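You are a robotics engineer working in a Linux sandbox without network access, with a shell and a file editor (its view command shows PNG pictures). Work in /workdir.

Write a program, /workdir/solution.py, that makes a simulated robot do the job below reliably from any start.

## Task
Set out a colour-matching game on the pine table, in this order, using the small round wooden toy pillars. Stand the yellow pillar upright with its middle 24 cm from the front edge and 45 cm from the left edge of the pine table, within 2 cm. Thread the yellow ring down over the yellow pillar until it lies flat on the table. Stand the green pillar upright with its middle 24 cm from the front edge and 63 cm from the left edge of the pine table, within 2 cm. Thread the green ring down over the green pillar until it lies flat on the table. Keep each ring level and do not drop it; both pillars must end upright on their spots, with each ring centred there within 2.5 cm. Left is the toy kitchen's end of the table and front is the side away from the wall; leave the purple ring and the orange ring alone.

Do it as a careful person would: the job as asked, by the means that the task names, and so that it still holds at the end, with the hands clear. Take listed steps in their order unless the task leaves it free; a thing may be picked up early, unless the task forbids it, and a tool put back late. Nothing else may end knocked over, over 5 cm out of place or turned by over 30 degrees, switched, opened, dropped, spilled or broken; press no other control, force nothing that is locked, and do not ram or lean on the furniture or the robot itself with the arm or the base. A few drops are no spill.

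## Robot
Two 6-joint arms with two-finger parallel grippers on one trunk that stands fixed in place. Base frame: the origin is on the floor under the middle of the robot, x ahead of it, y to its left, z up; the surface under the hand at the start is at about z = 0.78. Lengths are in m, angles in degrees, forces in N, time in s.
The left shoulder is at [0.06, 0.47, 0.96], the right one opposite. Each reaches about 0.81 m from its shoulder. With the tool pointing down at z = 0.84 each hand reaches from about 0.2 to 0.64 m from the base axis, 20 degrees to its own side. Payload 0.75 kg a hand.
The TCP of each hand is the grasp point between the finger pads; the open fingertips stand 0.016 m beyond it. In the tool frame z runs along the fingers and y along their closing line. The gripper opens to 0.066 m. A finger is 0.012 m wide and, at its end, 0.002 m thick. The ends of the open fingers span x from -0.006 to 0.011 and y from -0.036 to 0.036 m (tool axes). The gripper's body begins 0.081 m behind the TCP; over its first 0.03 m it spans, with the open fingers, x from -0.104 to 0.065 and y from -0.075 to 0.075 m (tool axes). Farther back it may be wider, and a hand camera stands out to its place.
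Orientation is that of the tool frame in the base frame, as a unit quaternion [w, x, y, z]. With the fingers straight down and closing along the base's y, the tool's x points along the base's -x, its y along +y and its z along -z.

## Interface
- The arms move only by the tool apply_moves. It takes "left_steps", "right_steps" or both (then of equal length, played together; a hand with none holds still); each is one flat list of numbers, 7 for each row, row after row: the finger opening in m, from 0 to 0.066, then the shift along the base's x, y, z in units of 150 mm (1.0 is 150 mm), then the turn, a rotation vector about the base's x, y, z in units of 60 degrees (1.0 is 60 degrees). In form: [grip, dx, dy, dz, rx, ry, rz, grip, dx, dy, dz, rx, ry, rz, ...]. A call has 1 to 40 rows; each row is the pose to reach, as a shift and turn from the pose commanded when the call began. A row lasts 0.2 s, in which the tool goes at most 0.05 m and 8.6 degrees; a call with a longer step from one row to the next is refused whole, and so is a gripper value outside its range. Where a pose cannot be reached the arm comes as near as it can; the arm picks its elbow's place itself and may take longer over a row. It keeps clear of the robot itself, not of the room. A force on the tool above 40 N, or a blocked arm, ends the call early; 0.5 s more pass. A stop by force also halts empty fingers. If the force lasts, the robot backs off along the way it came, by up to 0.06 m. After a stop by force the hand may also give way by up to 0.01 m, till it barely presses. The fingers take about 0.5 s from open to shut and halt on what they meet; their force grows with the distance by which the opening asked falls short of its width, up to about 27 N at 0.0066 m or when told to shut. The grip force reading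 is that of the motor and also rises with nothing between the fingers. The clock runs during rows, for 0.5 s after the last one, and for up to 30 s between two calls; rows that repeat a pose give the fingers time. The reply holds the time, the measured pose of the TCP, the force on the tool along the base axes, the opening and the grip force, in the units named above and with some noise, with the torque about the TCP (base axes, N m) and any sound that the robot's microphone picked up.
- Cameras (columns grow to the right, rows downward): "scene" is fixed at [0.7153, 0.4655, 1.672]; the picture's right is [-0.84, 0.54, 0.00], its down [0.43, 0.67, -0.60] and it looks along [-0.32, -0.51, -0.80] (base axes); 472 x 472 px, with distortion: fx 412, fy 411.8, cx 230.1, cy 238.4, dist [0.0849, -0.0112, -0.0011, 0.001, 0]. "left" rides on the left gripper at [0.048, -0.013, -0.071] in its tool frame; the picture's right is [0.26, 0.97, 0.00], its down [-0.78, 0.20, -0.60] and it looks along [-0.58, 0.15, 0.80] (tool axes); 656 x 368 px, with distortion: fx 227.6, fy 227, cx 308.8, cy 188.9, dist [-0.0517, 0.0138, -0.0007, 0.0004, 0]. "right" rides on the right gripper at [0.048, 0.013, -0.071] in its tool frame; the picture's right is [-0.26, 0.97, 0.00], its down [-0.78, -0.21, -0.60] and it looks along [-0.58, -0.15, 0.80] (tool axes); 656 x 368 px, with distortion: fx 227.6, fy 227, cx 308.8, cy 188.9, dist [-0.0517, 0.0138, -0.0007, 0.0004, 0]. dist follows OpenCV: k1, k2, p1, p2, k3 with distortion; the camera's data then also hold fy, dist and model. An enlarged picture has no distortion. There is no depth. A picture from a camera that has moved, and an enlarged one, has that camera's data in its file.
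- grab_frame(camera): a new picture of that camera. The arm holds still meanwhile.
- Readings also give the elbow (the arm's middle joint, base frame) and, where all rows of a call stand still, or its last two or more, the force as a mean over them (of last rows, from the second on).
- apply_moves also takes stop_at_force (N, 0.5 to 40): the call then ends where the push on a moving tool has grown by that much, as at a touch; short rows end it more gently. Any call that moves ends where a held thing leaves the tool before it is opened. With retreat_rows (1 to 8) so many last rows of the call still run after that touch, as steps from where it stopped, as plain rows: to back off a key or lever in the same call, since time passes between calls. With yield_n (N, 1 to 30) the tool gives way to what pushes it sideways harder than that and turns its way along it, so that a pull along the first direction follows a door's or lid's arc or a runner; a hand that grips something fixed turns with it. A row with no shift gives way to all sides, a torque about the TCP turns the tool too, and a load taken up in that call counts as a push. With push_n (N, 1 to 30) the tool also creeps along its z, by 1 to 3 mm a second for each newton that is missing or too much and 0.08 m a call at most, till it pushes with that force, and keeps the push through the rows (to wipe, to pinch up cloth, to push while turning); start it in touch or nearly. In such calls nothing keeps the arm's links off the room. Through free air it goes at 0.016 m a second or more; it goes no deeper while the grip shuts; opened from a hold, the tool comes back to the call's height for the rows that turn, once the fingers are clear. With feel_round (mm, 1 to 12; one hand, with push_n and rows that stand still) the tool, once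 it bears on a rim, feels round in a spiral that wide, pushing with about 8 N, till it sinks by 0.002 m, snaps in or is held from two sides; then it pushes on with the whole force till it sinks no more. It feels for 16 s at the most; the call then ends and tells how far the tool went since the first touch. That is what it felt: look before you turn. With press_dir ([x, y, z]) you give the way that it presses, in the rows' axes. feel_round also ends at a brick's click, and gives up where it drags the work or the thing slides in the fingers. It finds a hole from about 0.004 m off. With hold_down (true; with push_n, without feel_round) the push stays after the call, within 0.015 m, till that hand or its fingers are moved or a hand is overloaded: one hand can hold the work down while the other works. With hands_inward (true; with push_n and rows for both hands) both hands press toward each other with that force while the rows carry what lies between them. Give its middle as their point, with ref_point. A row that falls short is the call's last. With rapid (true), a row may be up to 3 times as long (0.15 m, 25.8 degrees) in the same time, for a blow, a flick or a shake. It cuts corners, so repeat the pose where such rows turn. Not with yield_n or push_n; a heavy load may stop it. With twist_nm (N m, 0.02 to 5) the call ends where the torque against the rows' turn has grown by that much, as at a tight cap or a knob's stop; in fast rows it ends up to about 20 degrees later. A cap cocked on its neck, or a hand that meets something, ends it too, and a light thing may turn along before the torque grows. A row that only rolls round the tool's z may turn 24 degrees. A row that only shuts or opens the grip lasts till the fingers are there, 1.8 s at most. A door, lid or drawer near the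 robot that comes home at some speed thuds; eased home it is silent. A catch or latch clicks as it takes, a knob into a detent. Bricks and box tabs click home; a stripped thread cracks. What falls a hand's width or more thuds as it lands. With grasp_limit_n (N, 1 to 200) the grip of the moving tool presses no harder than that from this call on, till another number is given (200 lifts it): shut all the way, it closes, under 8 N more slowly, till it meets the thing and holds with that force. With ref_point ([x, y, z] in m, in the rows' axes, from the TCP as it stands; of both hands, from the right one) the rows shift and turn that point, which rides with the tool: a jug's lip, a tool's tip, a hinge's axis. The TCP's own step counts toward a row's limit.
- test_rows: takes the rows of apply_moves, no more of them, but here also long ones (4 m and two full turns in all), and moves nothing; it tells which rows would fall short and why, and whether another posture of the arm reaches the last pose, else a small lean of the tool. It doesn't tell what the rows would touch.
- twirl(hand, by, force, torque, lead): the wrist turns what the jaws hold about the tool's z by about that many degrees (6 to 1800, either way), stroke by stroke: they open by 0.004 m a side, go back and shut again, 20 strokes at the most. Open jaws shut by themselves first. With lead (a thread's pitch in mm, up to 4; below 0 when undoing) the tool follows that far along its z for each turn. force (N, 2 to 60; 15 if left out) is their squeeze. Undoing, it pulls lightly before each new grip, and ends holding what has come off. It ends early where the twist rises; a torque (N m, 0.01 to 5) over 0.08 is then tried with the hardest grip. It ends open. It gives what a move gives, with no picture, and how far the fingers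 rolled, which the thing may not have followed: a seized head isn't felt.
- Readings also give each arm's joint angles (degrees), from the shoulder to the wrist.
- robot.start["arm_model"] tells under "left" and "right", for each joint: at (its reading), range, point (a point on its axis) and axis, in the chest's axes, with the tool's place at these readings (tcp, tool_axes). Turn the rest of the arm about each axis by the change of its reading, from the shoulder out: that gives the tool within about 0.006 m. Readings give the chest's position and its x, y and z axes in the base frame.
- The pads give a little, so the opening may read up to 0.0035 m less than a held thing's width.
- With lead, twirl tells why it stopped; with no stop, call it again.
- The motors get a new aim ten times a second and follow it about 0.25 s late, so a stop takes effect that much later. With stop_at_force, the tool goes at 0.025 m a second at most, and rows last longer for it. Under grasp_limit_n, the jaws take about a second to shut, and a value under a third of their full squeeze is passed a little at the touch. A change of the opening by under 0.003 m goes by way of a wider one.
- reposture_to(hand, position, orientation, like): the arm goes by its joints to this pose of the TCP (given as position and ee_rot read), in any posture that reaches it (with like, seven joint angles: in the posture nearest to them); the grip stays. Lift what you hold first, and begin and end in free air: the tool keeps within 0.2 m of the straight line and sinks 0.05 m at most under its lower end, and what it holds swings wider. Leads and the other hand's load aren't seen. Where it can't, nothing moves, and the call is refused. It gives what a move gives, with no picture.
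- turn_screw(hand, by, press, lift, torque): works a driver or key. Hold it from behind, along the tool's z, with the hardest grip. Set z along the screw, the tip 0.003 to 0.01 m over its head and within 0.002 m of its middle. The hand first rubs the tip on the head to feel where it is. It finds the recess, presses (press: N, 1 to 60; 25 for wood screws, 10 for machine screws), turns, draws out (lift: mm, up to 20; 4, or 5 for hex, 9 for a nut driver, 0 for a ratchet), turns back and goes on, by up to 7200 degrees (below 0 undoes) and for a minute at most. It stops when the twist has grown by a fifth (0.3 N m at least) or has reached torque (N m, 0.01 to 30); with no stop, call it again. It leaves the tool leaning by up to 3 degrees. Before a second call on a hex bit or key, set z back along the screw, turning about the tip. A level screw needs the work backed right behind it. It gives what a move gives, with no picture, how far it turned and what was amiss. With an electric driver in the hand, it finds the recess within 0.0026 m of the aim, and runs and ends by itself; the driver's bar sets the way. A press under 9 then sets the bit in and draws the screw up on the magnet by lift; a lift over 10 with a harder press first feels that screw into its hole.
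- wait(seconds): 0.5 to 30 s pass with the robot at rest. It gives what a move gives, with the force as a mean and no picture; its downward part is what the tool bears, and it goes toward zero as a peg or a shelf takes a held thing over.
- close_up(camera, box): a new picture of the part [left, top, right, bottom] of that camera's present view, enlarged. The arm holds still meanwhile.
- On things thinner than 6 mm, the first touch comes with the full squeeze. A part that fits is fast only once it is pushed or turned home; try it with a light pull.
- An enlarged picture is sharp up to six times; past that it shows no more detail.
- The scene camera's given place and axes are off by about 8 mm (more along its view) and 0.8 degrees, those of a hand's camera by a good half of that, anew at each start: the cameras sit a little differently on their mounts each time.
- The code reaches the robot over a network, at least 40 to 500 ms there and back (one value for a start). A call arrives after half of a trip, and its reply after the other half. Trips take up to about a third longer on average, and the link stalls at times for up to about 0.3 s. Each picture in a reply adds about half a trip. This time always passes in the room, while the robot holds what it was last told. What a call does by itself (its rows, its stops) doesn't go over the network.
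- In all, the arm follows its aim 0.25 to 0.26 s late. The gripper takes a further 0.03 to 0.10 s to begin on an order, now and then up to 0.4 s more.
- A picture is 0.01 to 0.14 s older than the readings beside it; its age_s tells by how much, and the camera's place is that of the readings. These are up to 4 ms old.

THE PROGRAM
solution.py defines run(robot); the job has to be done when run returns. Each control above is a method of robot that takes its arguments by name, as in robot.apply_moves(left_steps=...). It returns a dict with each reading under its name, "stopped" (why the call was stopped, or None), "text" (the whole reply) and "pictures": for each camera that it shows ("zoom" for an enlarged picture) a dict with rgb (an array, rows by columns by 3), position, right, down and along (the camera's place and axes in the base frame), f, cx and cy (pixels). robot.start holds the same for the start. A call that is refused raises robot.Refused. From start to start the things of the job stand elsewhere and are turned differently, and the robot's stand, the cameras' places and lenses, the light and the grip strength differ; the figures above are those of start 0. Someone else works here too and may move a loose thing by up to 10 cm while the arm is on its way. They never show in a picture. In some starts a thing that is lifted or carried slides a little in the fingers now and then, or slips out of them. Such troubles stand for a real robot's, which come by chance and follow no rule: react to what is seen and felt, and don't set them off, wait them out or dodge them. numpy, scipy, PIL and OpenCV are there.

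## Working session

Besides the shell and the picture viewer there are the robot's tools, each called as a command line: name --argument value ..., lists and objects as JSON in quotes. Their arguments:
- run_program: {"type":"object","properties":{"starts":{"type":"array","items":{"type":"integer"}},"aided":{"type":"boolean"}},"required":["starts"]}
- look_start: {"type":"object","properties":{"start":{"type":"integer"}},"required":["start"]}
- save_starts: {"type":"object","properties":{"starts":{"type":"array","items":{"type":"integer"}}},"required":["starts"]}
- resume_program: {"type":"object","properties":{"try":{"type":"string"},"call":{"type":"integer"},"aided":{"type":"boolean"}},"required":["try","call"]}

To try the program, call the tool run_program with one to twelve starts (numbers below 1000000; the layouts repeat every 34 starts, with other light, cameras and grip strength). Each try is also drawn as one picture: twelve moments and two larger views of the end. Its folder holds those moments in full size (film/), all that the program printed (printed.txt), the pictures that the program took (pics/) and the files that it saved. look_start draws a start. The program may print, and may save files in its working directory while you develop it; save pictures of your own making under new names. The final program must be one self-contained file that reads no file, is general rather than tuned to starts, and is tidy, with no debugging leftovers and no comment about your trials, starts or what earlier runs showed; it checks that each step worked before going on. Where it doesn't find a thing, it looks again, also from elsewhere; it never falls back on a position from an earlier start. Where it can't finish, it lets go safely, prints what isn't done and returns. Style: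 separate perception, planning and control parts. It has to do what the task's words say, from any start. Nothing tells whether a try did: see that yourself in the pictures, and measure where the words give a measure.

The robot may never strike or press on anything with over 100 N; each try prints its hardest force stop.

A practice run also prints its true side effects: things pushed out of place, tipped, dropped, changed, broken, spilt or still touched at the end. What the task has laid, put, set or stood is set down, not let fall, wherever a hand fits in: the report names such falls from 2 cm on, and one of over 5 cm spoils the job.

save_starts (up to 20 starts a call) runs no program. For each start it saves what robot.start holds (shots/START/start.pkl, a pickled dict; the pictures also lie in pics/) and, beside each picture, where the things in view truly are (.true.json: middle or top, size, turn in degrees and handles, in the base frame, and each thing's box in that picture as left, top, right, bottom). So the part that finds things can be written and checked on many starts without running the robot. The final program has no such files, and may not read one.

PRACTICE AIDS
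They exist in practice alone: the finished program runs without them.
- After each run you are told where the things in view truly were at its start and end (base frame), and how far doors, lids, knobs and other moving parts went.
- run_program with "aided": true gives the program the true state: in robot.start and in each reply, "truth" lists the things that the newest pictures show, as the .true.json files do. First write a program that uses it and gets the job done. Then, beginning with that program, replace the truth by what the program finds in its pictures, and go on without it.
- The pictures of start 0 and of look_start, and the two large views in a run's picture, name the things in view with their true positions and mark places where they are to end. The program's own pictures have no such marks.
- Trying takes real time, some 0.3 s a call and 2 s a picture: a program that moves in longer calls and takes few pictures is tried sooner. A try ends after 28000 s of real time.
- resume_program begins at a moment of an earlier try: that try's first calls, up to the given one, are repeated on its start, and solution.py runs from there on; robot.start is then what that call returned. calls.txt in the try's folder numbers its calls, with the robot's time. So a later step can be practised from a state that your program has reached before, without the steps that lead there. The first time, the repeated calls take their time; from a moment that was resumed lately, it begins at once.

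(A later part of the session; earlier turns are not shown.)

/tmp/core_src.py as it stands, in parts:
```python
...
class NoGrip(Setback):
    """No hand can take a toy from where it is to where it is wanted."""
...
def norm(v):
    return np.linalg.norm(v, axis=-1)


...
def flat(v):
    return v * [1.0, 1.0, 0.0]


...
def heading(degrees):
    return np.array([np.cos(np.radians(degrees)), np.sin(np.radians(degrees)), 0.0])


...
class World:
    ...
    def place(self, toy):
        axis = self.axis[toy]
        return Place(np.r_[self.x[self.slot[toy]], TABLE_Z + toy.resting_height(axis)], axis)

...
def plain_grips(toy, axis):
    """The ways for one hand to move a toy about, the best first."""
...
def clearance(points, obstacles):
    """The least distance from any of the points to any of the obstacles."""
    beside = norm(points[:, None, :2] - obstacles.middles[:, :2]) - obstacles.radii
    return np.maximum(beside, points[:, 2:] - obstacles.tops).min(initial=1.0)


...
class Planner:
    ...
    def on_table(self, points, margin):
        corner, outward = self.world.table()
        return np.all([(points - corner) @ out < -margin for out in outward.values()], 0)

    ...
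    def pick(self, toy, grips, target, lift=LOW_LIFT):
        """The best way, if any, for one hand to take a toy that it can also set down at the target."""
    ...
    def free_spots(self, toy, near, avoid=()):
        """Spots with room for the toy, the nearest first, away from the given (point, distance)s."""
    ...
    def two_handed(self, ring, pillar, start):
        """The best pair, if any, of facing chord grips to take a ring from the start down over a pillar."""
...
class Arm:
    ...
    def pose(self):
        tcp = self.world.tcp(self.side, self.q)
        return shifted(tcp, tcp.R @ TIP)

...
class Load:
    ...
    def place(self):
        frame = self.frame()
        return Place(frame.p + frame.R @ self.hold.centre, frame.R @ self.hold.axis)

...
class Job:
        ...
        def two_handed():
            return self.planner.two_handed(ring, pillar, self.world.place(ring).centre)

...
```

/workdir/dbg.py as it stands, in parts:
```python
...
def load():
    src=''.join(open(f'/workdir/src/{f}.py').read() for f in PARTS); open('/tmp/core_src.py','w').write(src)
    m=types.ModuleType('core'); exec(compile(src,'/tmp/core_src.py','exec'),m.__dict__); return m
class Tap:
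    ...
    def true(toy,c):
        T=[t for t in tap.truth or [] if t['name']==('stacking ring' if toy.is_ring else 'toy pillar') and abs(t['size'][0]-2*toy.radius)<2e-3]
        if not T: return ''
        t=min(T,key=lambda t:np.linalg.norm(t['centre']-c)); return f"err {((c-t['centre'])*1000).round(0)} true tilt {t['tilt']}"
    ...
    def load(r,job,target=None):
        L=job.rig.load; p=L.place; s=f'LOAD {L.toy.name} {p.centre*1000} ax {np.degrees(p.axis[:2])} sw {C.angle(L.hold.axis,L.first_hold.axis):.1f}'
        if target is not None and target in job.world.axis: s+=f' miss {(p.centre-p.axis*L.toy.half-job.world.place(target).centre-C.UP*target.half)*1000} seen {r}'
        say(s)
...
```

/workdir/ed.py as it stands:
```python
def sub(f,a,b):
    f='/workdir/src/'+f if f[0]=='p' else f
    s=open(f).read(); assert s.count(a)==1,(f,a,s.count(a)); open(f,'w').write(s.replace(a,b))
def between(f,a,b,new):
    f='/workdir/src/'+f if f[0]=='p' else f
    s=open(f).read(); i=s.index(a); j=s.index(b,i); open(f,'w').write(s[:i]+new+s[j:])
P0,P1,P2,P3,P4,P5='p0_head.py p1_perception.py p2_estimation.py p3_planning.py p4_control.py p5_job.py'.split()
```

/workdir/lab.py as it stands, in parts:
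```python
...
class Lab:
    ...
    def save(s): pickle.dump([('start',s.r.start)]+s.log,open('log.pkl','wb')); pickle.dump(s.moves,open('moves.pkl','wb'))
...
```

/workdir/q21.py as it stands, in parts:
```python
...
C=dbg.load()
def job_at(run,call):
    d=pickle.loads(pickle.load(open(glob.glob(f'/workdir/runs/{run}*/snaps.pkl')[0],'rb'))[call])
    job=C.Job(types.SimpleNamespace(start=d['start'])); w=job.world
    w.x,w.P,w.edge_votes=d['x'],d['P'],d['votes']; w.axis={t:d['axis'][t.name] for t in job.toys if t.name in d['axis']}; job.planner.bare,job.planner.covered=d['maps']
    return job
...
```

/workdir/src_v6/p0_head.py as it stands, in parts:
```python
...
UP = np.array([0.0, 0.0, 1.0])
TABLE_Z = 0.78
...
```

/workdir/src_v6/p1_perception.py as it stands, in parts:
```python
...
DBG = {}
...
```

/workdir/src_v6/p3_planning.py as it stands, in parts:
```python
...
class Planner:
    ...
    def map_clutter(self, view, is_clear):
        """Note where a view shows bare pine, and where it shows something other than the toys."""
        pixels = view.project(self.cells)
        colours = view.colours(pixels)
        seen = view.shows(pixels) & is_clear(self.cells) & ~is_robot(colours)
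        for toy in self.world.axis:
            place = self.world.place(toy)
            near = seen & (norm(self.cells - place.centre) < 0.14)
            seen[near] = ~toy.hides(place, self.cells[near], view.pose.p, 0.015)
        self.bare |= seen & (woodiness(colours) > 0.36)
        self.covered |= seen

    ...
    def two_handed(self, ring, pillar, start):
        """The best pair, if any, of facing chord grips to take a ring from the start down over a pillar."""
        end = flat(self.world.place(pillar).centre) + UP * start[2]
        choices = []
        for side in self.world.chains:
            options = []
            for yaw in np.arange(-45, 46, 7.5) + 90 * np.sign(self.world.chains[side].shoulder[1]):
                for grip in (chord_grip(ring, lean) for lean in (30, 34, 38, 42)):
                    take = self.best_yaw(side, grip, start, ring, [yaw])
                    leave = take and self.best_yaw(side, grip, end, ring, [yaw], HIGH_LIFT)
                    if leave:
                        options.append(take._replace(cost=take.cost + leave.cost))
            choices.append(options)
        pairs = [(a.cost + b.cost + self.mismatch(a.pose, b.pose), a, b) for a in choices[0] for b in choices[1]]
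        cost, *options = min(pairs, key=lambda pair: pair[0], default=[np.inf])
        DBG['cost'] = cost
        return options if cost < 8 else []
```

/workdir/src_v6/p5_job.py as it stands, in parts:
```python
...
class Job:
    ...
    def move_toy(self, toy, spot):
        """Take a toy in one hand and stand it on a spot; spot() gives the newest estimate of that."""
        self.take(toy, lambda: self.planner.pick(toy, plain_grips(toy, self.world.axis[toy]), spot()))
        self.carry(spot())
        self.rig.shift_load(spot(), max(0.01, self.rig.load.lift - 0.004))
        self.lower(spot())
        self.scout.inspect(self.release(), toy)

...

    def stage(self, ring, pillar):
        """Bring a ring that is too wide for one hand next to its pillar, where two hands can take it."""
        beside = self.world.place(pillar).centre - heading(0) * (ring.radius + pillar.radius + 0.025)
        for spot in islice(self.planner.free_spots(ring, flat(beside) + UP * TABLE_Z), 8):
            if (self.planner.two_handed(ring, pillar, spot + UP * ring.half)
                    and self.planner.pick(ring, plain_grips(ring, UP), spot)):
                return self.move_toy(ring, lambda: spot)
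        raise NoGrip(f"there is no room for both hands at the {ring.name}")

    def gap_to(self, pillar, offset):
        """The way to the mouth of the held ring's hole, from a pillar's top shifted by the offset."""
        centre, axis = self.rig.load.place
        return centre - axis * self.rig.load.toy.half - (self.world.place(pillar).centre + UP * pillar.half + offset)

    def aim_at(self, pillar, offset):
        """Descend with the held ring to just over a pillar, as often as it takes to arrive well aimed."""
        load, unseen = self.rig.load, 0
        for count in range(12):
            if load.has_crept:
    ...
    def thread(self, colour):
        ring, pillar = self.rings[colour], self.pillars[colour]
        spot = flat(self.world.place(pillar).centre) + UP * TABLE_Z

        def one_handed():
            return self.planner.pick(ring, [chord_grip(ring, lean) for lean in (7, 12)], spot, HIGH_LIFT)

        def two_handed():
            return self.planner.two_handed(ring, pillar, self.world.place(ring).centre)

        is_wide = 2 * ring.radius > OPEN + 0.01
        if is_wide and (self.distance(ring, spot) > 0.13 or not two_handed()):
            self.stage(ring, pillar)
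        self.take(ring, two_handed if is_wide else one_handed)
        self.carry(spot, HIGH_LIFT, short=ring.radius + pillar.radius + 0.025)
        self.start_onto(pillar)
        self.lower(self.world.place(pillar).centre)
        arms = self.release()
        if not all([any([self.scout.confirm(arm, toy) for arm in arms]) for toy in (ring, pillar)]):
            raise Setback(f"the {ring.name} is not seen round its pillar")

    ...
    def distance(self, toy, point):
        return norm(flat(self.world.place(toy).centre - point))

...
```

```bash
cd /workdir && cat src/p5_job.py | sed -n 420,620p; cat q21.py
```

```text
    def is_threaded(self, colour):
        ring, pillar = self.rings[colour], self.pillars[colour]
        return (ring in self.world.axis and pillar in self.world.axis
                and self.distance(ring, self.world.place(pillar).centre) < 0.02)

    def is_done(self, colour):
        return self.is_threaded(colour) and self.stands(colour, 0.016)

    def blocker(self, colour):
        """A toy that has to be moved before this colour's pillar and ring can go on their spot."""
        ring, pillar = self.rings[colour], self.pillars[colour]
        for toy in self.world.axis.keys() - {pillar}:
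            room = toy.radius + (pillar.radius + 0.004 if toy is ring else ring.radius + 0.012)
            if self.distance(toy, self.world.spot(colour)) < room:
                return toy
        return None

    def advance(self, colour):
        """Do the next thing that this colour needs."""
        ring, pillar = self.rings[colour], self.pillars[colour]
        stands, blocker = self.stands(colour), self.blocker(colour)
        toy = ring if stands else pillar
        if toy not in self.world.axis:
            raise Setback(f"the {toy.name} is not found")
        try:
            if self.is_threaded(colour):
                self.slide_pair(colour)
            elif blocker:
                toy = blocker
                if not self.move_aside(toy, self.world.place(toy).centre):
                    raise NoGrip(f"the {toy.name} is in the way")
            elif stands:
                self.thread(colour)
            else:
                self.move_toy(pillar, lambda: self.world.spot(colour))
        except NoGrip:
            self.make_way(toy)

    def set_down_nearby(self):
        """Set the held toy down: where it is if there is room, or else on a free spot near by."""
        load = self.rig.load
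        toy, here = load.toy, flat(load.place.centre) + UP * TABLE_Z
        is_engaged = any(self.distance(other, here) < 0.005 and load.lift < 2 * other.half - 0.009
                         for other in self.world.axis)
        if is_engaged or load.lift < 0.02 or clearance(here[None], self.planner.toys(toy)) > toy.radius + 0.004:
            with suppress(Setback):
                return self.lower(here, upright=load.place.axis[2] > 0.7)
        for spot in islice(self.planner.free_spots(toy, here - heading(0) * 0.05, [(here, 0.04)]), 3):
            if not load.is_held():
                return
            with suppress(Setback):
                for point in (load.place.centre, spot):
                    self.rig.shift_load(point, HIGH_LIFT, upright=False)
                return self.lower(spot, upright=load.place.axis[2] > 0.7)

    def let_go(self):
        """After a setback: set down what is still held, and lift the open hands clear."""
        self.rig.pause()
        self.scout.may_lie = set(self.pillars.values())
        with suppress(Setback):
            if self.rig.load and self.rig.load.is_held():
                self.set_down_nearby()
        with suppress(Setback):
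            if self.rig.load:
                self.release()
        with suppress(Setback):
            self.rig.move({arm: [backed_off(arm.pose)] for arm in self.arms.values()}, 0.02, learn=False)

    def attempt(self, lookouts):
        """Survey the table and do what is left, in the order of the steps; True if nothing was."""
        for arm in self.arms.values():
            arm.anchor()
        self.scout.survey(lookouts)
        if min(self.world.edge_votes.values()) == 0:
            raise Setback("the table's edges are not found")
        for steps in range(12):
            colour = next((colour for colour in FROM_LEFT if not self.is_done(colour)), None)
            if colour is None:
                return steps == 0
            self.advance(colour)
        return False

    def run(self):
        setbacks = Counter()
        for count in range(14):
            try:
                if self.attempt(1 if count else 3):
                    break
            except Setback as setback:
                print(f"Setback: {setback}.")
                self.let_go()
                setbacks[str(setback)] += 1
                if max(setbacks.values()) > 3:
                    break
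        with suppress(Setback):
            self.rig.travel({arm: self.rest_pose(arm) for arm in self.arms.values()})
        for colour in FROM_LEFT:
            if not self.stands(colour, 0.016):
                print(f"Not done: the {colour} pillar is not seen upright on its spot.")
            if not self.is_threaded(colour):
                print(f"Not done: the {colour} ring is not seen lying round its pillar.")


def run(robot):
    Job(robot).run()
import dbg,pickle,glob,sys,numpy as np,time,types
C=dbg.load()
def job_at(run,call):
    d=pickle.loads(pickle.load(open(glob.glob(f'/workdir/runs/{run}*/snaps.pkl')[0],'rb'))[call])
    job=C.Job(types.SimpleNamespace(start=d['start'])); w=job.world
    w.x,w.P,w.edge_votes=d['x'],d['P'],d['votes']; w.axis={t:d['axis'][t.name] for t in job.toys if t.name in d['axis']}; job.planner.bare,job.planner.covered=d['maps']
    return job
if __name__=='__main__':
  for call in map(int,sys.argv[2:]):
    job=job_at(sys.argv[1],call); w=job.world; ring,pil=job.rings['green'],job.pillars['green']
    job.planner.two_handed(ring,pil,w.place(ring).centre); print(call,{t.name:(w.place(t).centre[:2]*1000).round().tolist() for t in w.axis},'cost now',C.DBG['cost'])
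    beside=w.place(pil).centre-C.heading(0)*(ring.radius+pil.radius+.025); out=[]
    for spot in C.islice(job.planner.free_spots(ring,C.flat(beside)+C.UP*.78),8):
        t=time.process_time(); o=job.planner.two_handed(ring,pil,spot+C.UP*ring.half); out.append(f"{spot[:2]*1000} {C.DBG['cost']:.1f}")
    print('   ',*out,f'{time.process_time()-t:.1f}s')
```

```bash
cd /workdir && cat src/p4_control.py
```

```text
# ---------------------------------------------------------------------------------------------
# Control
# ---------------------------------------------------------------------------------------------

class Arm:
    """One arm with its hand and camera.

    Friction lets each joint trail its aim by a dead band. Moves aim that much beyond the goal,
    and the middle and the width of each band are learned from where the joints come to rest.
    """

    STIFFNESS = np.array([250.0, 150.0, 400.0, 50.0, 80.0, 50.0])  # N m per radian
    BAND_BY_LEVER = np.array([0.0, 1.06, 0.0, 0.0, 0.0, 0.0])
    SAG_BY_LEVER = np.array([0.0, 1.79, 1.5, 0.0, 0.0, 0.0])
    LEARNING = np.array([0.2, 0.45, 0.45, 0.2, 0.3, 0.1])

    def __init__(self, robot, side, world):
        self.robot, self.side, self.world = robot, side, world
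        self.chain = world.chains[side]
        self.band = np.array([0.11, 0.33, 0.4, 0.05, 0.12, 0.08])
        self.sag = np.array([0.0, -0.06, -0.32, 0.0, 0.0, 0.0])
        self.opening = OPEN
        self.press = np.zeros(3)  # the force that the fingertips are to exert
        self.q = np.array(robot.start[f"{side}_joint angles"], float)[Chain.JOINTS]
        self.read(robot.start)
        self.command = self.chain.tcp(self.q)
        picture = robot.start["pictures"][side]
        eye = pose_of(picture)
        self.given_mount = Pose((eye.p - self.command.p) @ self.command.R, self.command.R.T @ eye.R)
        self.mount, self.calibrated = self.given_mount, False
        self.lens = View(picture, self.mount)

    def note(self, tcp, rough):
        """Take in a reading of the TCP, which is finer than that of the joints."""
        fine = self.chain.solve(tcp, rough)
        before, self.q = self.q, rough if fine is None else fine
        self.world.arm_moved(self.side, np.abs(self.q - before).max())

    def read(self, reply):
        R = Rotation.from_quat(np.roll(reply[f"{self.side}_ee_rot"], -1)).as_matrix()
        self.note(Pose(np.array(reply[f"{self.side}_position"]), R),
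                  np.array(reply[f"{self.side}_joint angles"], float)[Chain.JOINTS])
        self.width = reply[f"{self.side}_width"]

    def halted(self):
        """After a stop the robot commands the pose that the joints have sagged from."""
        lead, band = self.aim(self.q, 0) - self.q, self.aim(self.q, 1) - self.aim(self.q, 0)
        self.command = self.chain.tcp(self.q + lead - np.clip(lead, -band, band))
        self.anchor()

    def anchor(self):
        """Command a pose outright, so that the pose that rows start from is known."""
        aim = self.aim(self.q, 0)
        command = self.chain.tcp(aim)
        orientation = np.roll(Rotation.from_matrix(command.R).as_quat(), 1)
        with suppress(self.robot.Refused):
            self.read(self.robot.reposture_to(hand=self.side, position=command.p.tolist(),
                                              orientation=orientation.tolist(),
                                              like=np.insert(aim, 2, 0).tolist()))
            self.command = command

    @property
    def pose(self):
        tcp = self.world.tcp(self.side, self.q)
        return shifted(tcp, tcp.R @ TIP)

    def camera(self, x=None):
        tcp = self.world.tcp(self.side, self.q, x)
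        return Pose(tcp.p + tcp.R @ self.mount.p, tcp.R @ self.mount.R)

    def looks_at(self, point):
        """Whether a point is in the camera's view, and near enough to be measured."""
        self.lens.pose = self.camera()
        return self.lens.shows(self.lens.project(point)) and norm(point - self.lens.pose.p) < 0.55

    def box_round(self, points, margin):
        """The part of the camera's view that holds the points and a margin, or None."""
        self.lens.pose = self.camera()
        pixels, size = self.lens.project(points), np.array(self.lens.rgb.shape[1::-1])
        pad = margin / self.lens.pixel_size(points.mean(0))
        low, high = np.maximum(pixels.min(0) - pad, 0), np.minimum(pixels.max(0) + pad, size)
        if (high - low).min() < 20:
            return None
        spare = np.maximum(size[1] / 2 - (high - low), 0) / 2
        return [int(v) for v in np.r_[np.maximum(low - spare, 0), np.minimum(high + spare, size)]]

    def view(self, box=None):
        """A new picture, enlarged if a box is given. It also tells where the arm has crept to."""
        if box:
            picture = self.robot.close_up(camera=self.side, box=box)["pictures"]["zoom"]
        else:
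            picture = self.robot.grab_frame(camera=self.side)["pictures"][self.side]
        eye = pose_of(picture)
        R = eye.R @ self.given_mount.R.T
        self.note(Pose(eye.p - R @ self.given_mount.p, R), self.q)
        return View(picture, self.camera())

    def is_clear(self, points):
        """Which points the camera sees past the front of the fingertips."""
        rays = (points - self.camera().p) @ self.pose.R
        return self.mount.p[0] + rays[..., 0] / np.maximum(rays[..., 2], 1e-6) * (
            TIP[2] - self.mount.p[2]) > 0.008

    def calibrate(self):
        """Find where the camera sits on the hand, from a picture of the fingertips."""
        corners = Fingers(self.width).edges()[0][[0, 11, 36, 47]]
        view = self.view(self.box_round(self.pose.p + corners @ self.pose.R.T, 0.024))
        view.pose = self.given_mount
        mount = fit_camera_mount(view, self.width)
        self.mount, self.calibrated = mount or self.given_mount, mount is not None

    def aim(self, q, directions):
        """The aims that bring joints which move in these directions to rest at q."""
        levers = self.chain.levers(q)
        return (q + directions * (self.band + self.BAND_BY_LEVER * np.abs(levers))
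                - self.sag - self.SAG_BY_LEVER * levers
                + np.degrees(self.chain.torques(q, self.press) / self.STIFFNESS))

    def joints_for(self, pose, near):
        errors = self.world.joint_errors(self.side)
        q = self.chain.solve(shifted(pose, -pose.R @ TIP), near + errors)
        if q is None:
            raise Setback(f"the {self.side} arm cannot reach")
        return q - errors

    def aims(self, path):
        """The joint aims that take the hand through the poses, and each joint's last direction.

        The first aims only take up the dead bands, so that all joints then start together.
        """
        q, stations, directions = self.q, [self.q], [np.zeros(6)]
        for pose in path:
            q = self.joints_for(pose, q)
            moves = np.abs(q - stations[-1]) > 0.04
            directions.append(np.where(moves, np.sign(q - stations[-1]), directions[-1]))
            stations.append(np.where(moves, q, stations[-1]))
        for i in reversed(range(len(path))):
            directions[i] = np.where(directions[i], directions[i], directions[i + 1])
        aims = [self.aim(*step) for step in zip(stations, directions)]
        return aims[:1] + aims + aims[-1:] * 2, directions[-1]

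    def rows(self, aims):
        """The rows that send the joints to these aims, and the pose that they leave commanded."""
        poses = [self.chain.tcp(aim) for aim in aims]
        rows = [np.r_[self.opening, (pose.p - self.command.p) / 0.15,
                      np.degrees(rotvec_of(pose.R @ self.command.R.T)) / 60] for pose in poses]
        return [float(v) for v in np.ravel(rows)], poses[-1]

    def learn(self, before, goal, directions):
        error = self.q - self.joints_for(goal, self.q)
        told = (directions != 0) & (((self.q - before) * directions > 0.08) | (error * directions < 0))
        error = np.clip(error, -1, 1) * told * self.LEARNING
        self.sag += 0.67 * error
        self.band = np.maximum(0.03, self.band - 0.33 * error * directions)


class Load:
    """A toy in one hand or between two, and how it sits there."""

    def __init__(self, toy, grips, place):
        self.toy, self.grips, self.arms = toy, grips, list(grips)
        self.note(place)
        self.first_spacing, self.first_frame, self.first_hold = self.spacing(), self.frame(), self.hold
        self.first_width, self.attitudes = self.arms[0].width, {arm: arm.pose.R for arm in self.arms}
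        self.drift = {arm: np.zeros(3) for arm in self.arms}  # how far from its goal a hand ends a descent

    def spacing(self):
        return norm(self.arms[0].pose.p - self.arms[-1].pose.p)

    def is_held(self):
        return (self.spacing() > self.first_spacing - 0.012
                and all(arm.width > grip.widths[0] / 2 for arm, grip in self.grips.items()))

    def frame(self):
        """The pose of the hand, or of the middle between the two hands."""
        if len(self.arms) == 1:
            return self.arms[0].pose
        a, b = (arm.pose for arm in self.arms)
        across, closing = unit(a.p - b.p), unit(a.R[:, 1] - b.R[:, 1])
        return Pose((a.p + b.p) / 2, nearest_rotation([across, closing, np.cross(across, closing)]))

    def note(self, place):
        frame = self.frame()
        self.hold = Place((place.centre - frame.p) @ frame.R, place.axis @ frame.R)

    @property
    def place(self):
        frame = self.frame()
        return Place(frame.p + frame.R @ self.hold.centre, frame.R @ self.hold.axis)

    def swung(self, degrees):
        """The toy's place if it has turned so far about the fingers' closing line."""
        frame, (centre, axis) = self.frame(), self.place
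        R = turn(frame.R[:, 1] * np.radians(degrees))
        return Place(frame.p + R @ (centre - frame.p), R @ axis)

    @property
    def lift(self):
        """How far the toy is above where it would rest."""
        centre, axis = self.place
        return centre[2] - self.toy.resting_height(axis) - TABLE_Z

    @property
    def has_crept(self):
        """Whether the toy has slid or swung too far in the fingers since it was taken."""
        (centre, axis), first = self.hold, self.first_hold
        return (abs(centre @ axis - first.centre @ first.axis) > 0.009 or angle(axis, first.axis) > 16
                or self.arms[0].width < self.first_width - 0.0025)

    @property
    def headroom(self):
        return min(headroom(arm.pose, arm.width) for arm in self.arms)

    def poses_for(self, centre, upright=True):
        """The hands' poses that put the toy's middle here."""
        now = self.place
        R = aligning(now.axis, UP) if upright else np.eye(3)
        attitudes = {arm: R @ arm.pose.R for arm in self.arms}
        if len(self.arms) == 2:  # a ring pivots on the fingertips, so the hands keep their lean and only roll
            frame = R @ self.frame().R
            roll = turn(frame[:, 0] * (rotvec_of(frame @ self.first_frame.R.T) @ frame[:, 0]))
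            attitudes = {arm: roll @ self.attitudes[arm] for arm in self.arms}
        return {arm: Pose(centre + R @ (arm.pose.p - now.centre), attitudes[arm]) for arm in self.arms}


class Rig:
    """Plays moves on one arm or on both together."""

    def __init__(self, robot, world):
        self.robot = robot
        self.arms = {side: Arm(robot, side, world) for side in world.chains}
        self.load = None

    def read(self, reply):
        for arm in self.arms.values():
            arm.read(reply)

    def play(self, aims):
        rows = {arm: arm.rows(aims[arm]) for arm in aims}
        try:
            reply = self.robot.apply_moves(**{f"{arm.side}_steps": rows[arm][0] for arm in rows})
        except self.robot.Refused as refusal:
            raise Setback(f"a move was refused ({refusal})") from refusal
        self.read(reply)
        for arm in aims:
            arm.command = rows[arm][1]
        if reply["stopped"]:
            for arm in self.arms.values():
                arm.halted()
            raise Stopped(f"a move was cut short ({reply['stopped']})")

    def move(self, routes, step=0.03, learn=True):
        """Take each arm through its list of poses; the lists are equally long.

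        Only moves through free air are fit to learn from.
        """
        paths = {arm: [arm.pose] for arm in routes}
        for goals in zip(*routes.values()):
            legs = [(path[-1], goal) for path, goal in zip(paths.values(), goals)]
            count = max(int(max(norm(b.p - a.p) / step, norm(rotvec_of(b.R @ a.R.T)) / 0.09)) + 1
                        for a, b in legs)
            for path, (a, b) in zip(paths.values(), legs):
                path += [between(a, b, (i + 1) / count) for i in range(count)]
        aims, directions, before = {}, {}, {arm: arm.q for arm in routes}
        for arm, path in paths.items():
            aims[arm], directions[arm] = arm.aims(path[1:])
        for first in range(0, len(aims[arm]), 40):
            self.play({arm: aims[arm][first:first + 40] for arm in aims})
        # How far pressing hands get toward each other is up to the thing between them.
        closer = np.mean([(arm.pose.p - path[-1].p) @ unit(arm.press) for arm, path in paths.items()])
        for arm, path in paths.items() if learn else ():
            arm.learn(before[arm], shifted(path[-1], closer * unit(arm.press)), directions[arm])

    def settle(self, goals, tolerance):
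        """Move to the poses and correct until the hands are within the tolerance."""
        for _ in range(3):
            self.move({arm: [goal] for arm, goal in goals.items()}, 0.015)
            goals = {arm: goal for arm, goal in goals.items() if miss(arm.pose, goal) > tolerance}
            if not goals:
                break

    def travel(self, goals):
        """Move empty hands to the poses, above everything on the table."""
        self.move({arm: [backed_off(arm.pose), backed_off(goal), goal] for arm, goal in goals.items()}, 0.035)

    @contextmanager
    def easing(self):
        """Between two hands, the squeeze and the joints' friction can add up to a force stop.

        The hands then squeeze less, and the caller goes on from where they are.
        """
        try:
            yield
        except Stopped:
            force = norm(self.load.arms[0].press)
            if force < 5:
                raise
            self.squeeze(force - 2)

    def move_load(self, routes, step, learn=True):
        with self.easing():
            self.move(routes, step, learn)

    def shift_load(self, spot, lift, step=0.01, upright=True, learn=True):
        """Bring the held toy over a spot, so far above where it would rest, or as low as the hands get."""
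        height = self.load.toy.resting_height(UP if upright else self.load.place.axis)
        goals = self.load.poses_for(flat(spot) + UP * (TABLE_Z + height + lift), upright)
        rise = max(0, -min(headroom(goal, arm.width) for arm, goal in goals.items()))
        self.move_load({arm: [shifted(goal, UP * rise)] for arm, goal in goals.items()}, step, learn)

    def descend(self, spot, lift):
        """Bring the held toy from above to hover over a spot, and learn how far such a move drifts."""
        load = self.load
        goals = load.poses_for(flat(spot) + UP * (TABLE_Z + load.toy.half + lift))
        self.move_load({arm: [shifted(goal, UP * rise - load.drift[arm]) for rise in (0.009, 0.009, 0)]
                        for arm, goal in goals.items()}, 0.003, learn=False)
        errors = np.clip([arm.pose.p - goal.p for arm, goal in goals.items()], -0.003, 0.003)
        for arm, error in zip(goals, errors):
            load.drift[arm] += 0.65 * flat(errors.mean(0)) + 0.35 * error * UP

    def sink(self, shift):
        """Go on from a descent by a small shift. No joint turns round, so this is the arms' truest move."""
        shares = np.minimum(np.arange(1, 8) / 5, 1)
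        aims = {arm: [arm.chain.solve(shifted(arm.command, shift * share), arm.q) for share in shares]
                for arm in self.load.arms}
        if any(aim is None for arm in aims for aim in aims[arm]):
            raise Setback("the hands cannot go lower")
        with self.easing():
            self.play(aims)

    def squeeze(self, force):
        """Let both hands press toward each other with this force from now on."""
        left, right = self.arms.values()
        left.press = force * unit(flat(right.pose.p - left.pose.p))
        right.press = -left.press
        self.move({arm: [arm.pose] for arm in (left, right)}, learn=False)

    def fingers(self, arm, opening, **options):
        """Open or shut a hand while its arm holds still."""
        arm.opening = opening
        self.read(self.robot.apply_moves(**{f"{arm.side}_steps": [opening] + [0.0] * 6}, **options))

    def pause(self):
        self.read(self.robot.wait(seconds=0.5))
```

```bash
cd /workdir && ls runs | tail -8; cat > q22.py <<'EOF'
import sys,numpy as np,time,glob,pickle
from q21 import *
run,call=sys.argv[1],int(sys.argv[2])
job=job_at(run,call); w=job.world; ring,pil=job.rings['green'],job.pillars['green']
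print({t.name:(w.place(t).centre[:2]*1000).round().tolist() for t in w.axis})
c=w.place(pil).centre
toys,clutter=job.planner.toys(ring),job.planner.clutter(c,0.4)
ys=np.arange(0.06,-0.121,-0.03)
print('      ',*[f'{y*1000:5.0f}' for y in ys])
for dx in np.arange(-0.08,-0.21,-0.02):
    row=[]
    for dy in ys:
        spot=np.array([c[0]+dx,c[1]+dy,0.78])
        free=min(C.clearance(spot[None],toys)-0.008,C.clearance(spot[None],clutter))>ring.radius+0.012 and job.planner.on_table(spot[None],ring.radius+0.015)[0]
        job.planner.two_handed(ring,pil,spot+C.UP*ring.half)
        row.append(f"{C.DBG['cost']:4.1f}"+(' ' if free else '*'))
    print(f'{dx*1000:5.0f} ',*row)
EOF
ls runs/041*; grep -n "stage\|SETBACK" runs/041*24*/trace.txt | head -20
```

```text
040_start31
040_start4
041_start10
041_start14
041_start16
041_start24
041_start4
041_start5
runs/041_start10:
calls.txt
film
film.png
log.pkl
pics
printed.txt
snaps.pkl
solution.py
trace.txt

runs/041_start14:
calls.txt
film
film.png
log.pkl
pics
printed.txt
snaps.pkl
solution.py
trace.txt

runs/041_start16:
calls.txt
film
film.png
log.pkl
pics
printed.txt
snaps.pkl
solution.py
trace.txt

runs/041_start24:
calls.txt
film
film.png
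log.pkl
pics
printed.txt
snaps.pkl
solution.py
trace.txt

runs/041_start4:
calls.txt
film
film.png
log.pkl
pics
printed.txt
snaps.pkl
solution.py
trace.txt

runs/041_start5:
calls.txt
film
film.png
log.pkl
pics
printed.txt
snaps.pkl
solution.py
trace.txt
95:[50 t64] SETBACK the yellow ring has crept in the fingers
228:[129 t177] == stage green ring green pillar
267:[150 t211] SETBACK no hand can move the green ring
296:[167 t237] == stage green ring green pillar
326:[186 t266] SETBACK no hand can move the green ring
363:[205 t294] == stage green ring green pillar
403:[224 t324] SETBACK no hand can move the green ring
438:[243 t353] == stage green ring green pillar
469:[263 t384] SETBACK no hand can move the green ring
506:[282 t412] == stage green ring green pillar
536:[301 t441] SETBACK no hand can move the green ring
565:[318 t466] == stage green ring green pillar
```

```bash
cd /workdir && python q22.py 041_start24 129; for s in 4 5 10 14 16; do echo == $s; grep -n "== stage\|== thread green" runs/041_start$s/trace.txt; done
```

```text
{'yellow ring': [485.0, 67.0], 'green ring': [303.0, -164.0], 'yellow pillar': [485.0, 68.0], 'green pillar': [488.0, -107.0]}
          60    30     0   -30   -60   -90  -120
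  -80  11.5  10.1   6.1*  5.8*  9.6* 10.4*  inf 
 -100   9.3   9.0   8.0*  5.7*  6.2*  8.4* 17.7 
 -120  10.9   7.2   6.2*  5.8*  6.0*  7.4* 16.7 
 -140   9.8   7.1   6.3*  5.9*  5.8*  6.8* 13.7 
 -160   9.8   7.1   6.4*  5.9*  5.7*  6.4*  9.2 
 -180   9.8* 10.0*  9.3*  5.9*  5.7*  6.1*  8.1*
 -200   9.7*  6.5*  7.3*  5.9*  5.7*  5.9*  7.5*
== 4
182:[108 t192] == stage green ring green pillar
== 5
183:[103 t144] == stage green ring green pillar
== 10
156:[94 t131] == stage green ring green pillar
== 14
152:[84 t119] == stage green ring green pillar
== 16
162:[93 t151] == stage green ring green pillar
```

```bash
cd /workdir && python - <<'EOF'
import json,glob
for f in glob.glob('shots/24/pics/*scene*.true.json'):
    d=json.load(open(f))
    for t in (d if isinstance(d,list) else d.get('things',d)): print({k:v for k,v in t.items() if k!='box'} if isinstance(t,dict) else t)
EOF
ls shots/24/pics
```

```text
{'name': 'toy pillar', 'centre': [0.388, 0.043, 0.81], 'size': [0.03, 0.03, 0.06], 'yaw': -165.0, 'tilt': 0, 'foot_top_z': [0.78, 0.84]}
{'name': 'pine table', 'top': [0.47, -0.295, 0.78], 'size': [0.85, 0.42], 'yaw': -90.0}
{'name': 'stacking ring', 'centre': [0.489, 0.214, 0.793], 'size': [0.07, 0.07, 0.026], 'yaw': -130.0, 'tilt': 0, 'foot_top_z': [0.78, 0.806]}
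{'name': 'toy pillar', 'centre': [0.385, -0.011, 0.81], 'size': [0.03, 0.03, 0.06], 'yaw': -172.0, 'tilt': 0, 'foot_top_z': [0.78, 0.84]}
{'name': 'stacking ring', 'centre': [0.293, -0.166, 0.793], 'size': [0.098, 0.098, 0.026], 'yaw': 157.0, 'tilt': 0, 'foot_top_z': [0.78, 0.806]}
{'name': 'letter block X', 'centre': [0.469, -0.4, 0.799], 'size': [0.038, 0.038, 0.038], 'yaw': -90.0, 'tilt': 0, 'foot_top_z': [0.78, 0.818]}
{'name': 'letter block V', 'centre': [0.539, -0.383, 0.799], 'size': [0.038, 0.038, 0.038], 'yaw': -90.0, 'tilt': 0, 'foot_top_z': [0.78, 0.818]}
{'name': 'toy car', 'centre': [0.679, 0.41, 0.802], 'size': [0.092, 0.046, 0.044], 'yaw': -60.0, 'tilt': 0, 'foot_top_z': [0.78, 0.824]}
{'name': 'toy van', 'centre': [0.741, 0.291, 0.802], 'size': [0.095, 0.046, 0.044], 'yaw': -110.0, 'tilt': 0, 'foot_top_z': [0.78, 0.824]}
{'name': 'letter block W', 'centre': [0.369, -0.48, 0.799], 'size': [0.038, 0.038, 0.038], 'yaw': -90.0, 'tilt': 0, 'foot_top_z': [0.78, 0.818]}
000_left.json
000_left.png
000_left.true.json
000_right.json
000_right.png
000_right.true.json
000_scene.json
000_scene.png
000_scene.true.json
```

View /workdir/runs/041_start24/film.png

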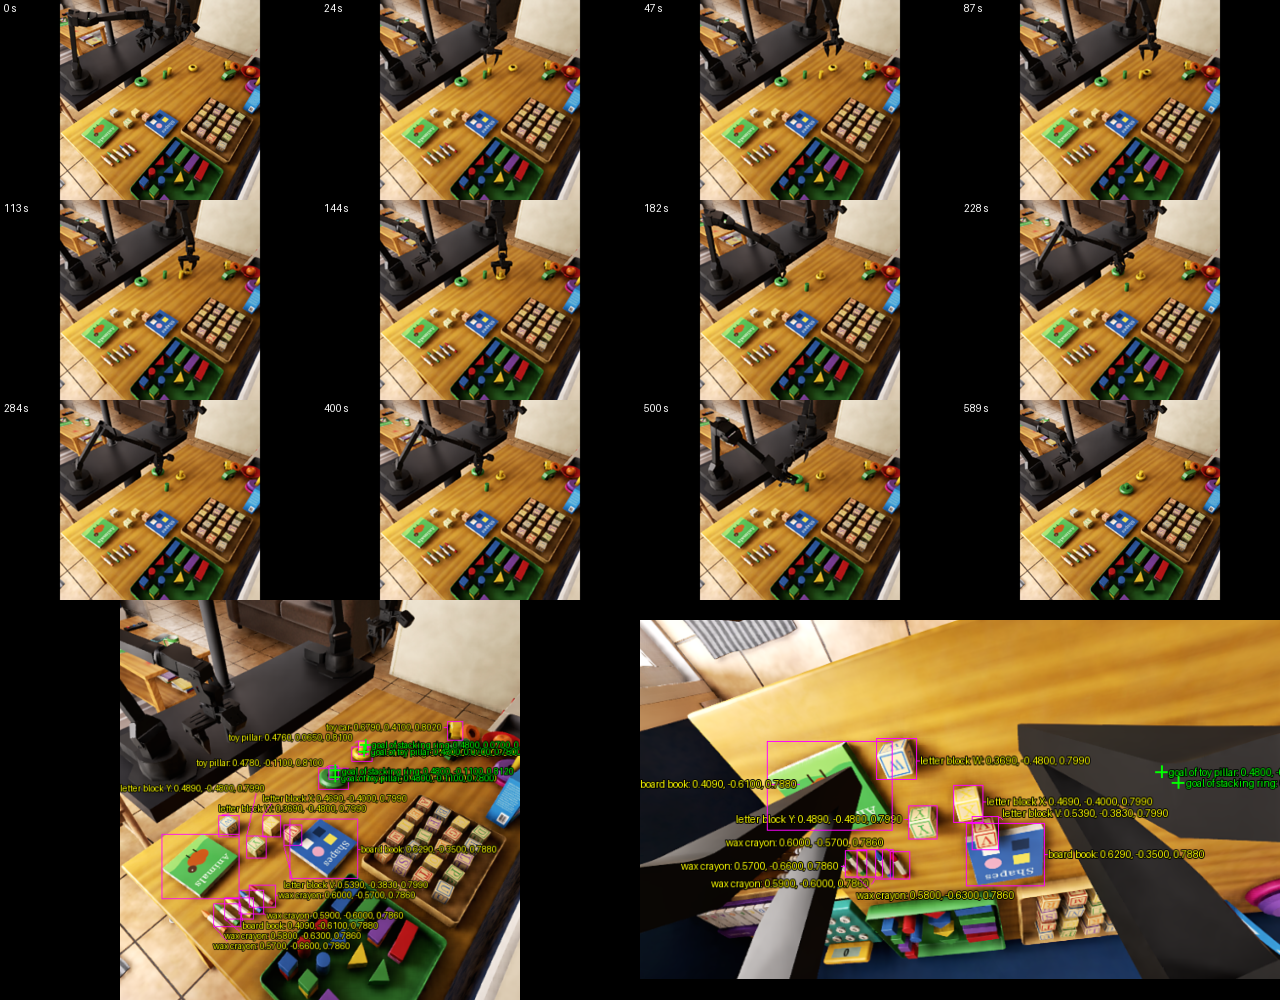

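```bash
cd /workdir && cat > q23.py <<'EOF'
import sys,numpy as np,glob
from q21 import *
from PIL import Image,ImageDraw
tiles=[]
for a in sys.argv[1:]:
    run,call=a.split(':')
    job=job_at(run,int(call)); p=job.planner; w=job.world
    S=500
    im=Image.new('RGB',(int(1.16*S),int(0.52*S)),'black'); d=ImageDraw.Draw(im)
    def px(c): return ((0.66-c[1])*S,(0.66-c[0])*S)
    on=p.on_table(p.cells,0.03)
    for c,b,cv,o in zip(p.cells,p.bare,p.covered,on):
        col=(150,110,50) if b else ((255,0,0) if cv and o else (90,0,0) if cv else (60,60,60))
        x,y=px(c); d.rectangle([x-2,y-2,x+1,y+1],fill=col)
    for t in w.axis:
        x,y=px(w.place(t).centre); r=t.radius*S; d.ellipse([x-r,y-r,x+r,y+r],outline='yellow' if t.colour=='yellow' else 'lime')
    d.text((3,3),a,fill='white'); tiles.append(im)
W,H=tiles[0].size
M=Image.new('RGB',(W*2,H*((len(tiles)+1)//2)))
for i,t in enumerate(tiles): M.paste(t,(W*(i%2),H*(i//2)))
M.save('view/m.png')
EOF
python q23.py 041_start24:129 041_start4:108 041_start5:103 041_start10:94 041_start14:84 041_start16:93
```

```text
(no output)
```

View /workdir/view/m.png

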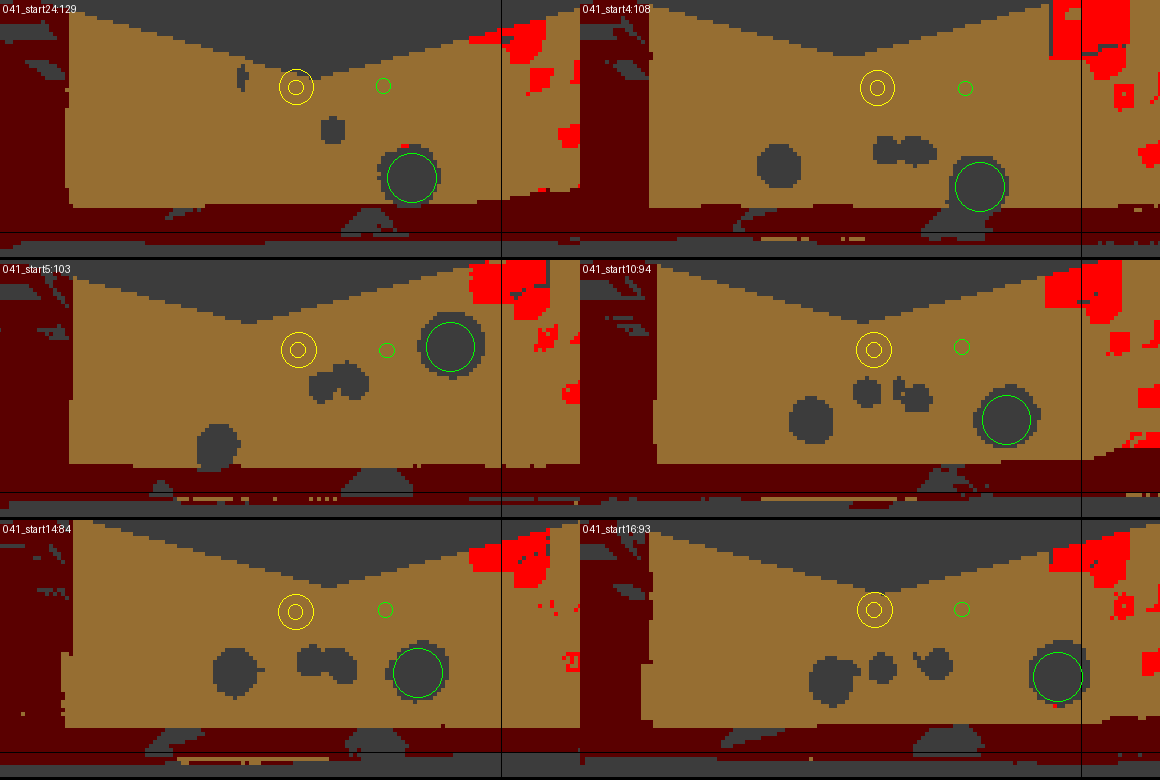

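```bash
cd /workdir && python - <<'EOF'
from ed import *
sub(P3,"view.pose.p, 0.015)","view.pose.p, 0.025)")
sub(P3,'''        """The best pair, if any, of facing chord grips to take a ring from the start down over a pillar."""''',
'''        """The best pair, if any, of facing chord grips to take a ring from the start down over a pillar.

        Both options carry the cost of the pair.
        """''')
sub(P3,'''        DBG['cost'] = cost
        return options if cost < 8 else []''','''        DBG['cost'] = cost
        return [option._replace(cost=cost) for option in options if cost < 11]''')
between(P5,"    def stage(self, ring, pillar):","    def gap_to(",'''    def stage(self, ring, pillar):
        """See that a ring too wide for one hand lies near its pillar, where two hands can take it well."""
        def cost(spot):
            hands = self.planner.two_handed(ring, pillar, flat(spot) + UP * (TABLE_Z + ring.half))
            return hands[0].cost if hands else np.inf

        centre = self.world.place(pillar).centre
        if self.distance(ring, centre) < 0.13 and cost(self.world.place(ring).centre) < 8:
            return
        beside = flat(centre) + UP * TABLE_Z - heading(0) * (ring.radius + pillar.radius + 0.025)
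        spots = [spot for spot in islice(self.planner.free_spots(ring, beside), 8)
                 if self.planner.pick(ring, plain_grips(ring, UP), spot)]
        costs = [cost(spot) + norm(spot - beside) / 0.05 for spot in spots]
        if min(costs, default=np.inf) == np.inf:
            raise NoGrip(f"there is no room for both hands at the {ring.name}")
        self.move_toy(ring, lambda: spots[np.argmin(costs)])

''')
sub(P5,'''        if is_wide and (self.distance(ring, spot) > 0.13 or not two_handed()):
            self.stage(ring, pillar)''','''        if is_wide:
            self.stage(ring, pillar)''')
EOF
cat ed.py; sed -n '/def stage/,/def gap_to/p' src/p5_job.py; cat main.py; diff main.py solution.py && echo same
```

```text
def sub(f,a,b):
    f='/workdir/src/'+f if f[0]=='p' else f
    s=open(f).read(); assert s.count(a)==1,(f,a,s.count(a)); open(f,'w').write(s.replace(a,b))
def between(f,a,b,new):
    f='/workdir/src/'+f if f[0]=='p' else f
    s=open(f).read(); i=s.index(a); j=s.index(b,i); open(f,'w').write(s[:i]+new+s[j:])
P0,P1,P2,P3,P4,P5='p0_head.py p1_perception.py p2_estimation.py p3_planning.py p4_control.py p5_job.py'.split()
    def stage(self, ring, pillar):
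        """See that a ring too wide for one hand lies near its pillar, where two hands can take it well."""
        def cost(spot):
            hands = self.planner.two_handed(ring, pillar, flat(spot) + UP * (TABLE_Z + ring.half))
            return hands[0].cost if hands else np.inf

        centre = self.world.place(pillar).centre
        if self.distance(ring, centre) < 0.13 and cost(self.world.place(ring).centre) < 8:
            return
        beside = flat(centre) + UP * TABLE_Z - heading(0) * (ring.radius + pillar.radius + 0.025)
        spots = [spot for spot in islice(self.planner.free_spots(ring, beside), 8)
                 if self.planner.pick(ring, plain_grips(ring, UP), spot)]
        costs = [cost(spot) + norm(spot - beside) / 0.05 for spot in spots]
        if min(costs, default=np.inf) == np.inf:
            raise NoGrip(f"there is no room for both hands at the {ring.name}")
        self.move_toy(ring, lambda: spots[np.argmin(costs)])

    def gap_to(self, pillar, offset):
import sys; sys.path.insert(0,'/workdir')
import dbg
def run(robot): dbg.main(robot)
same
```

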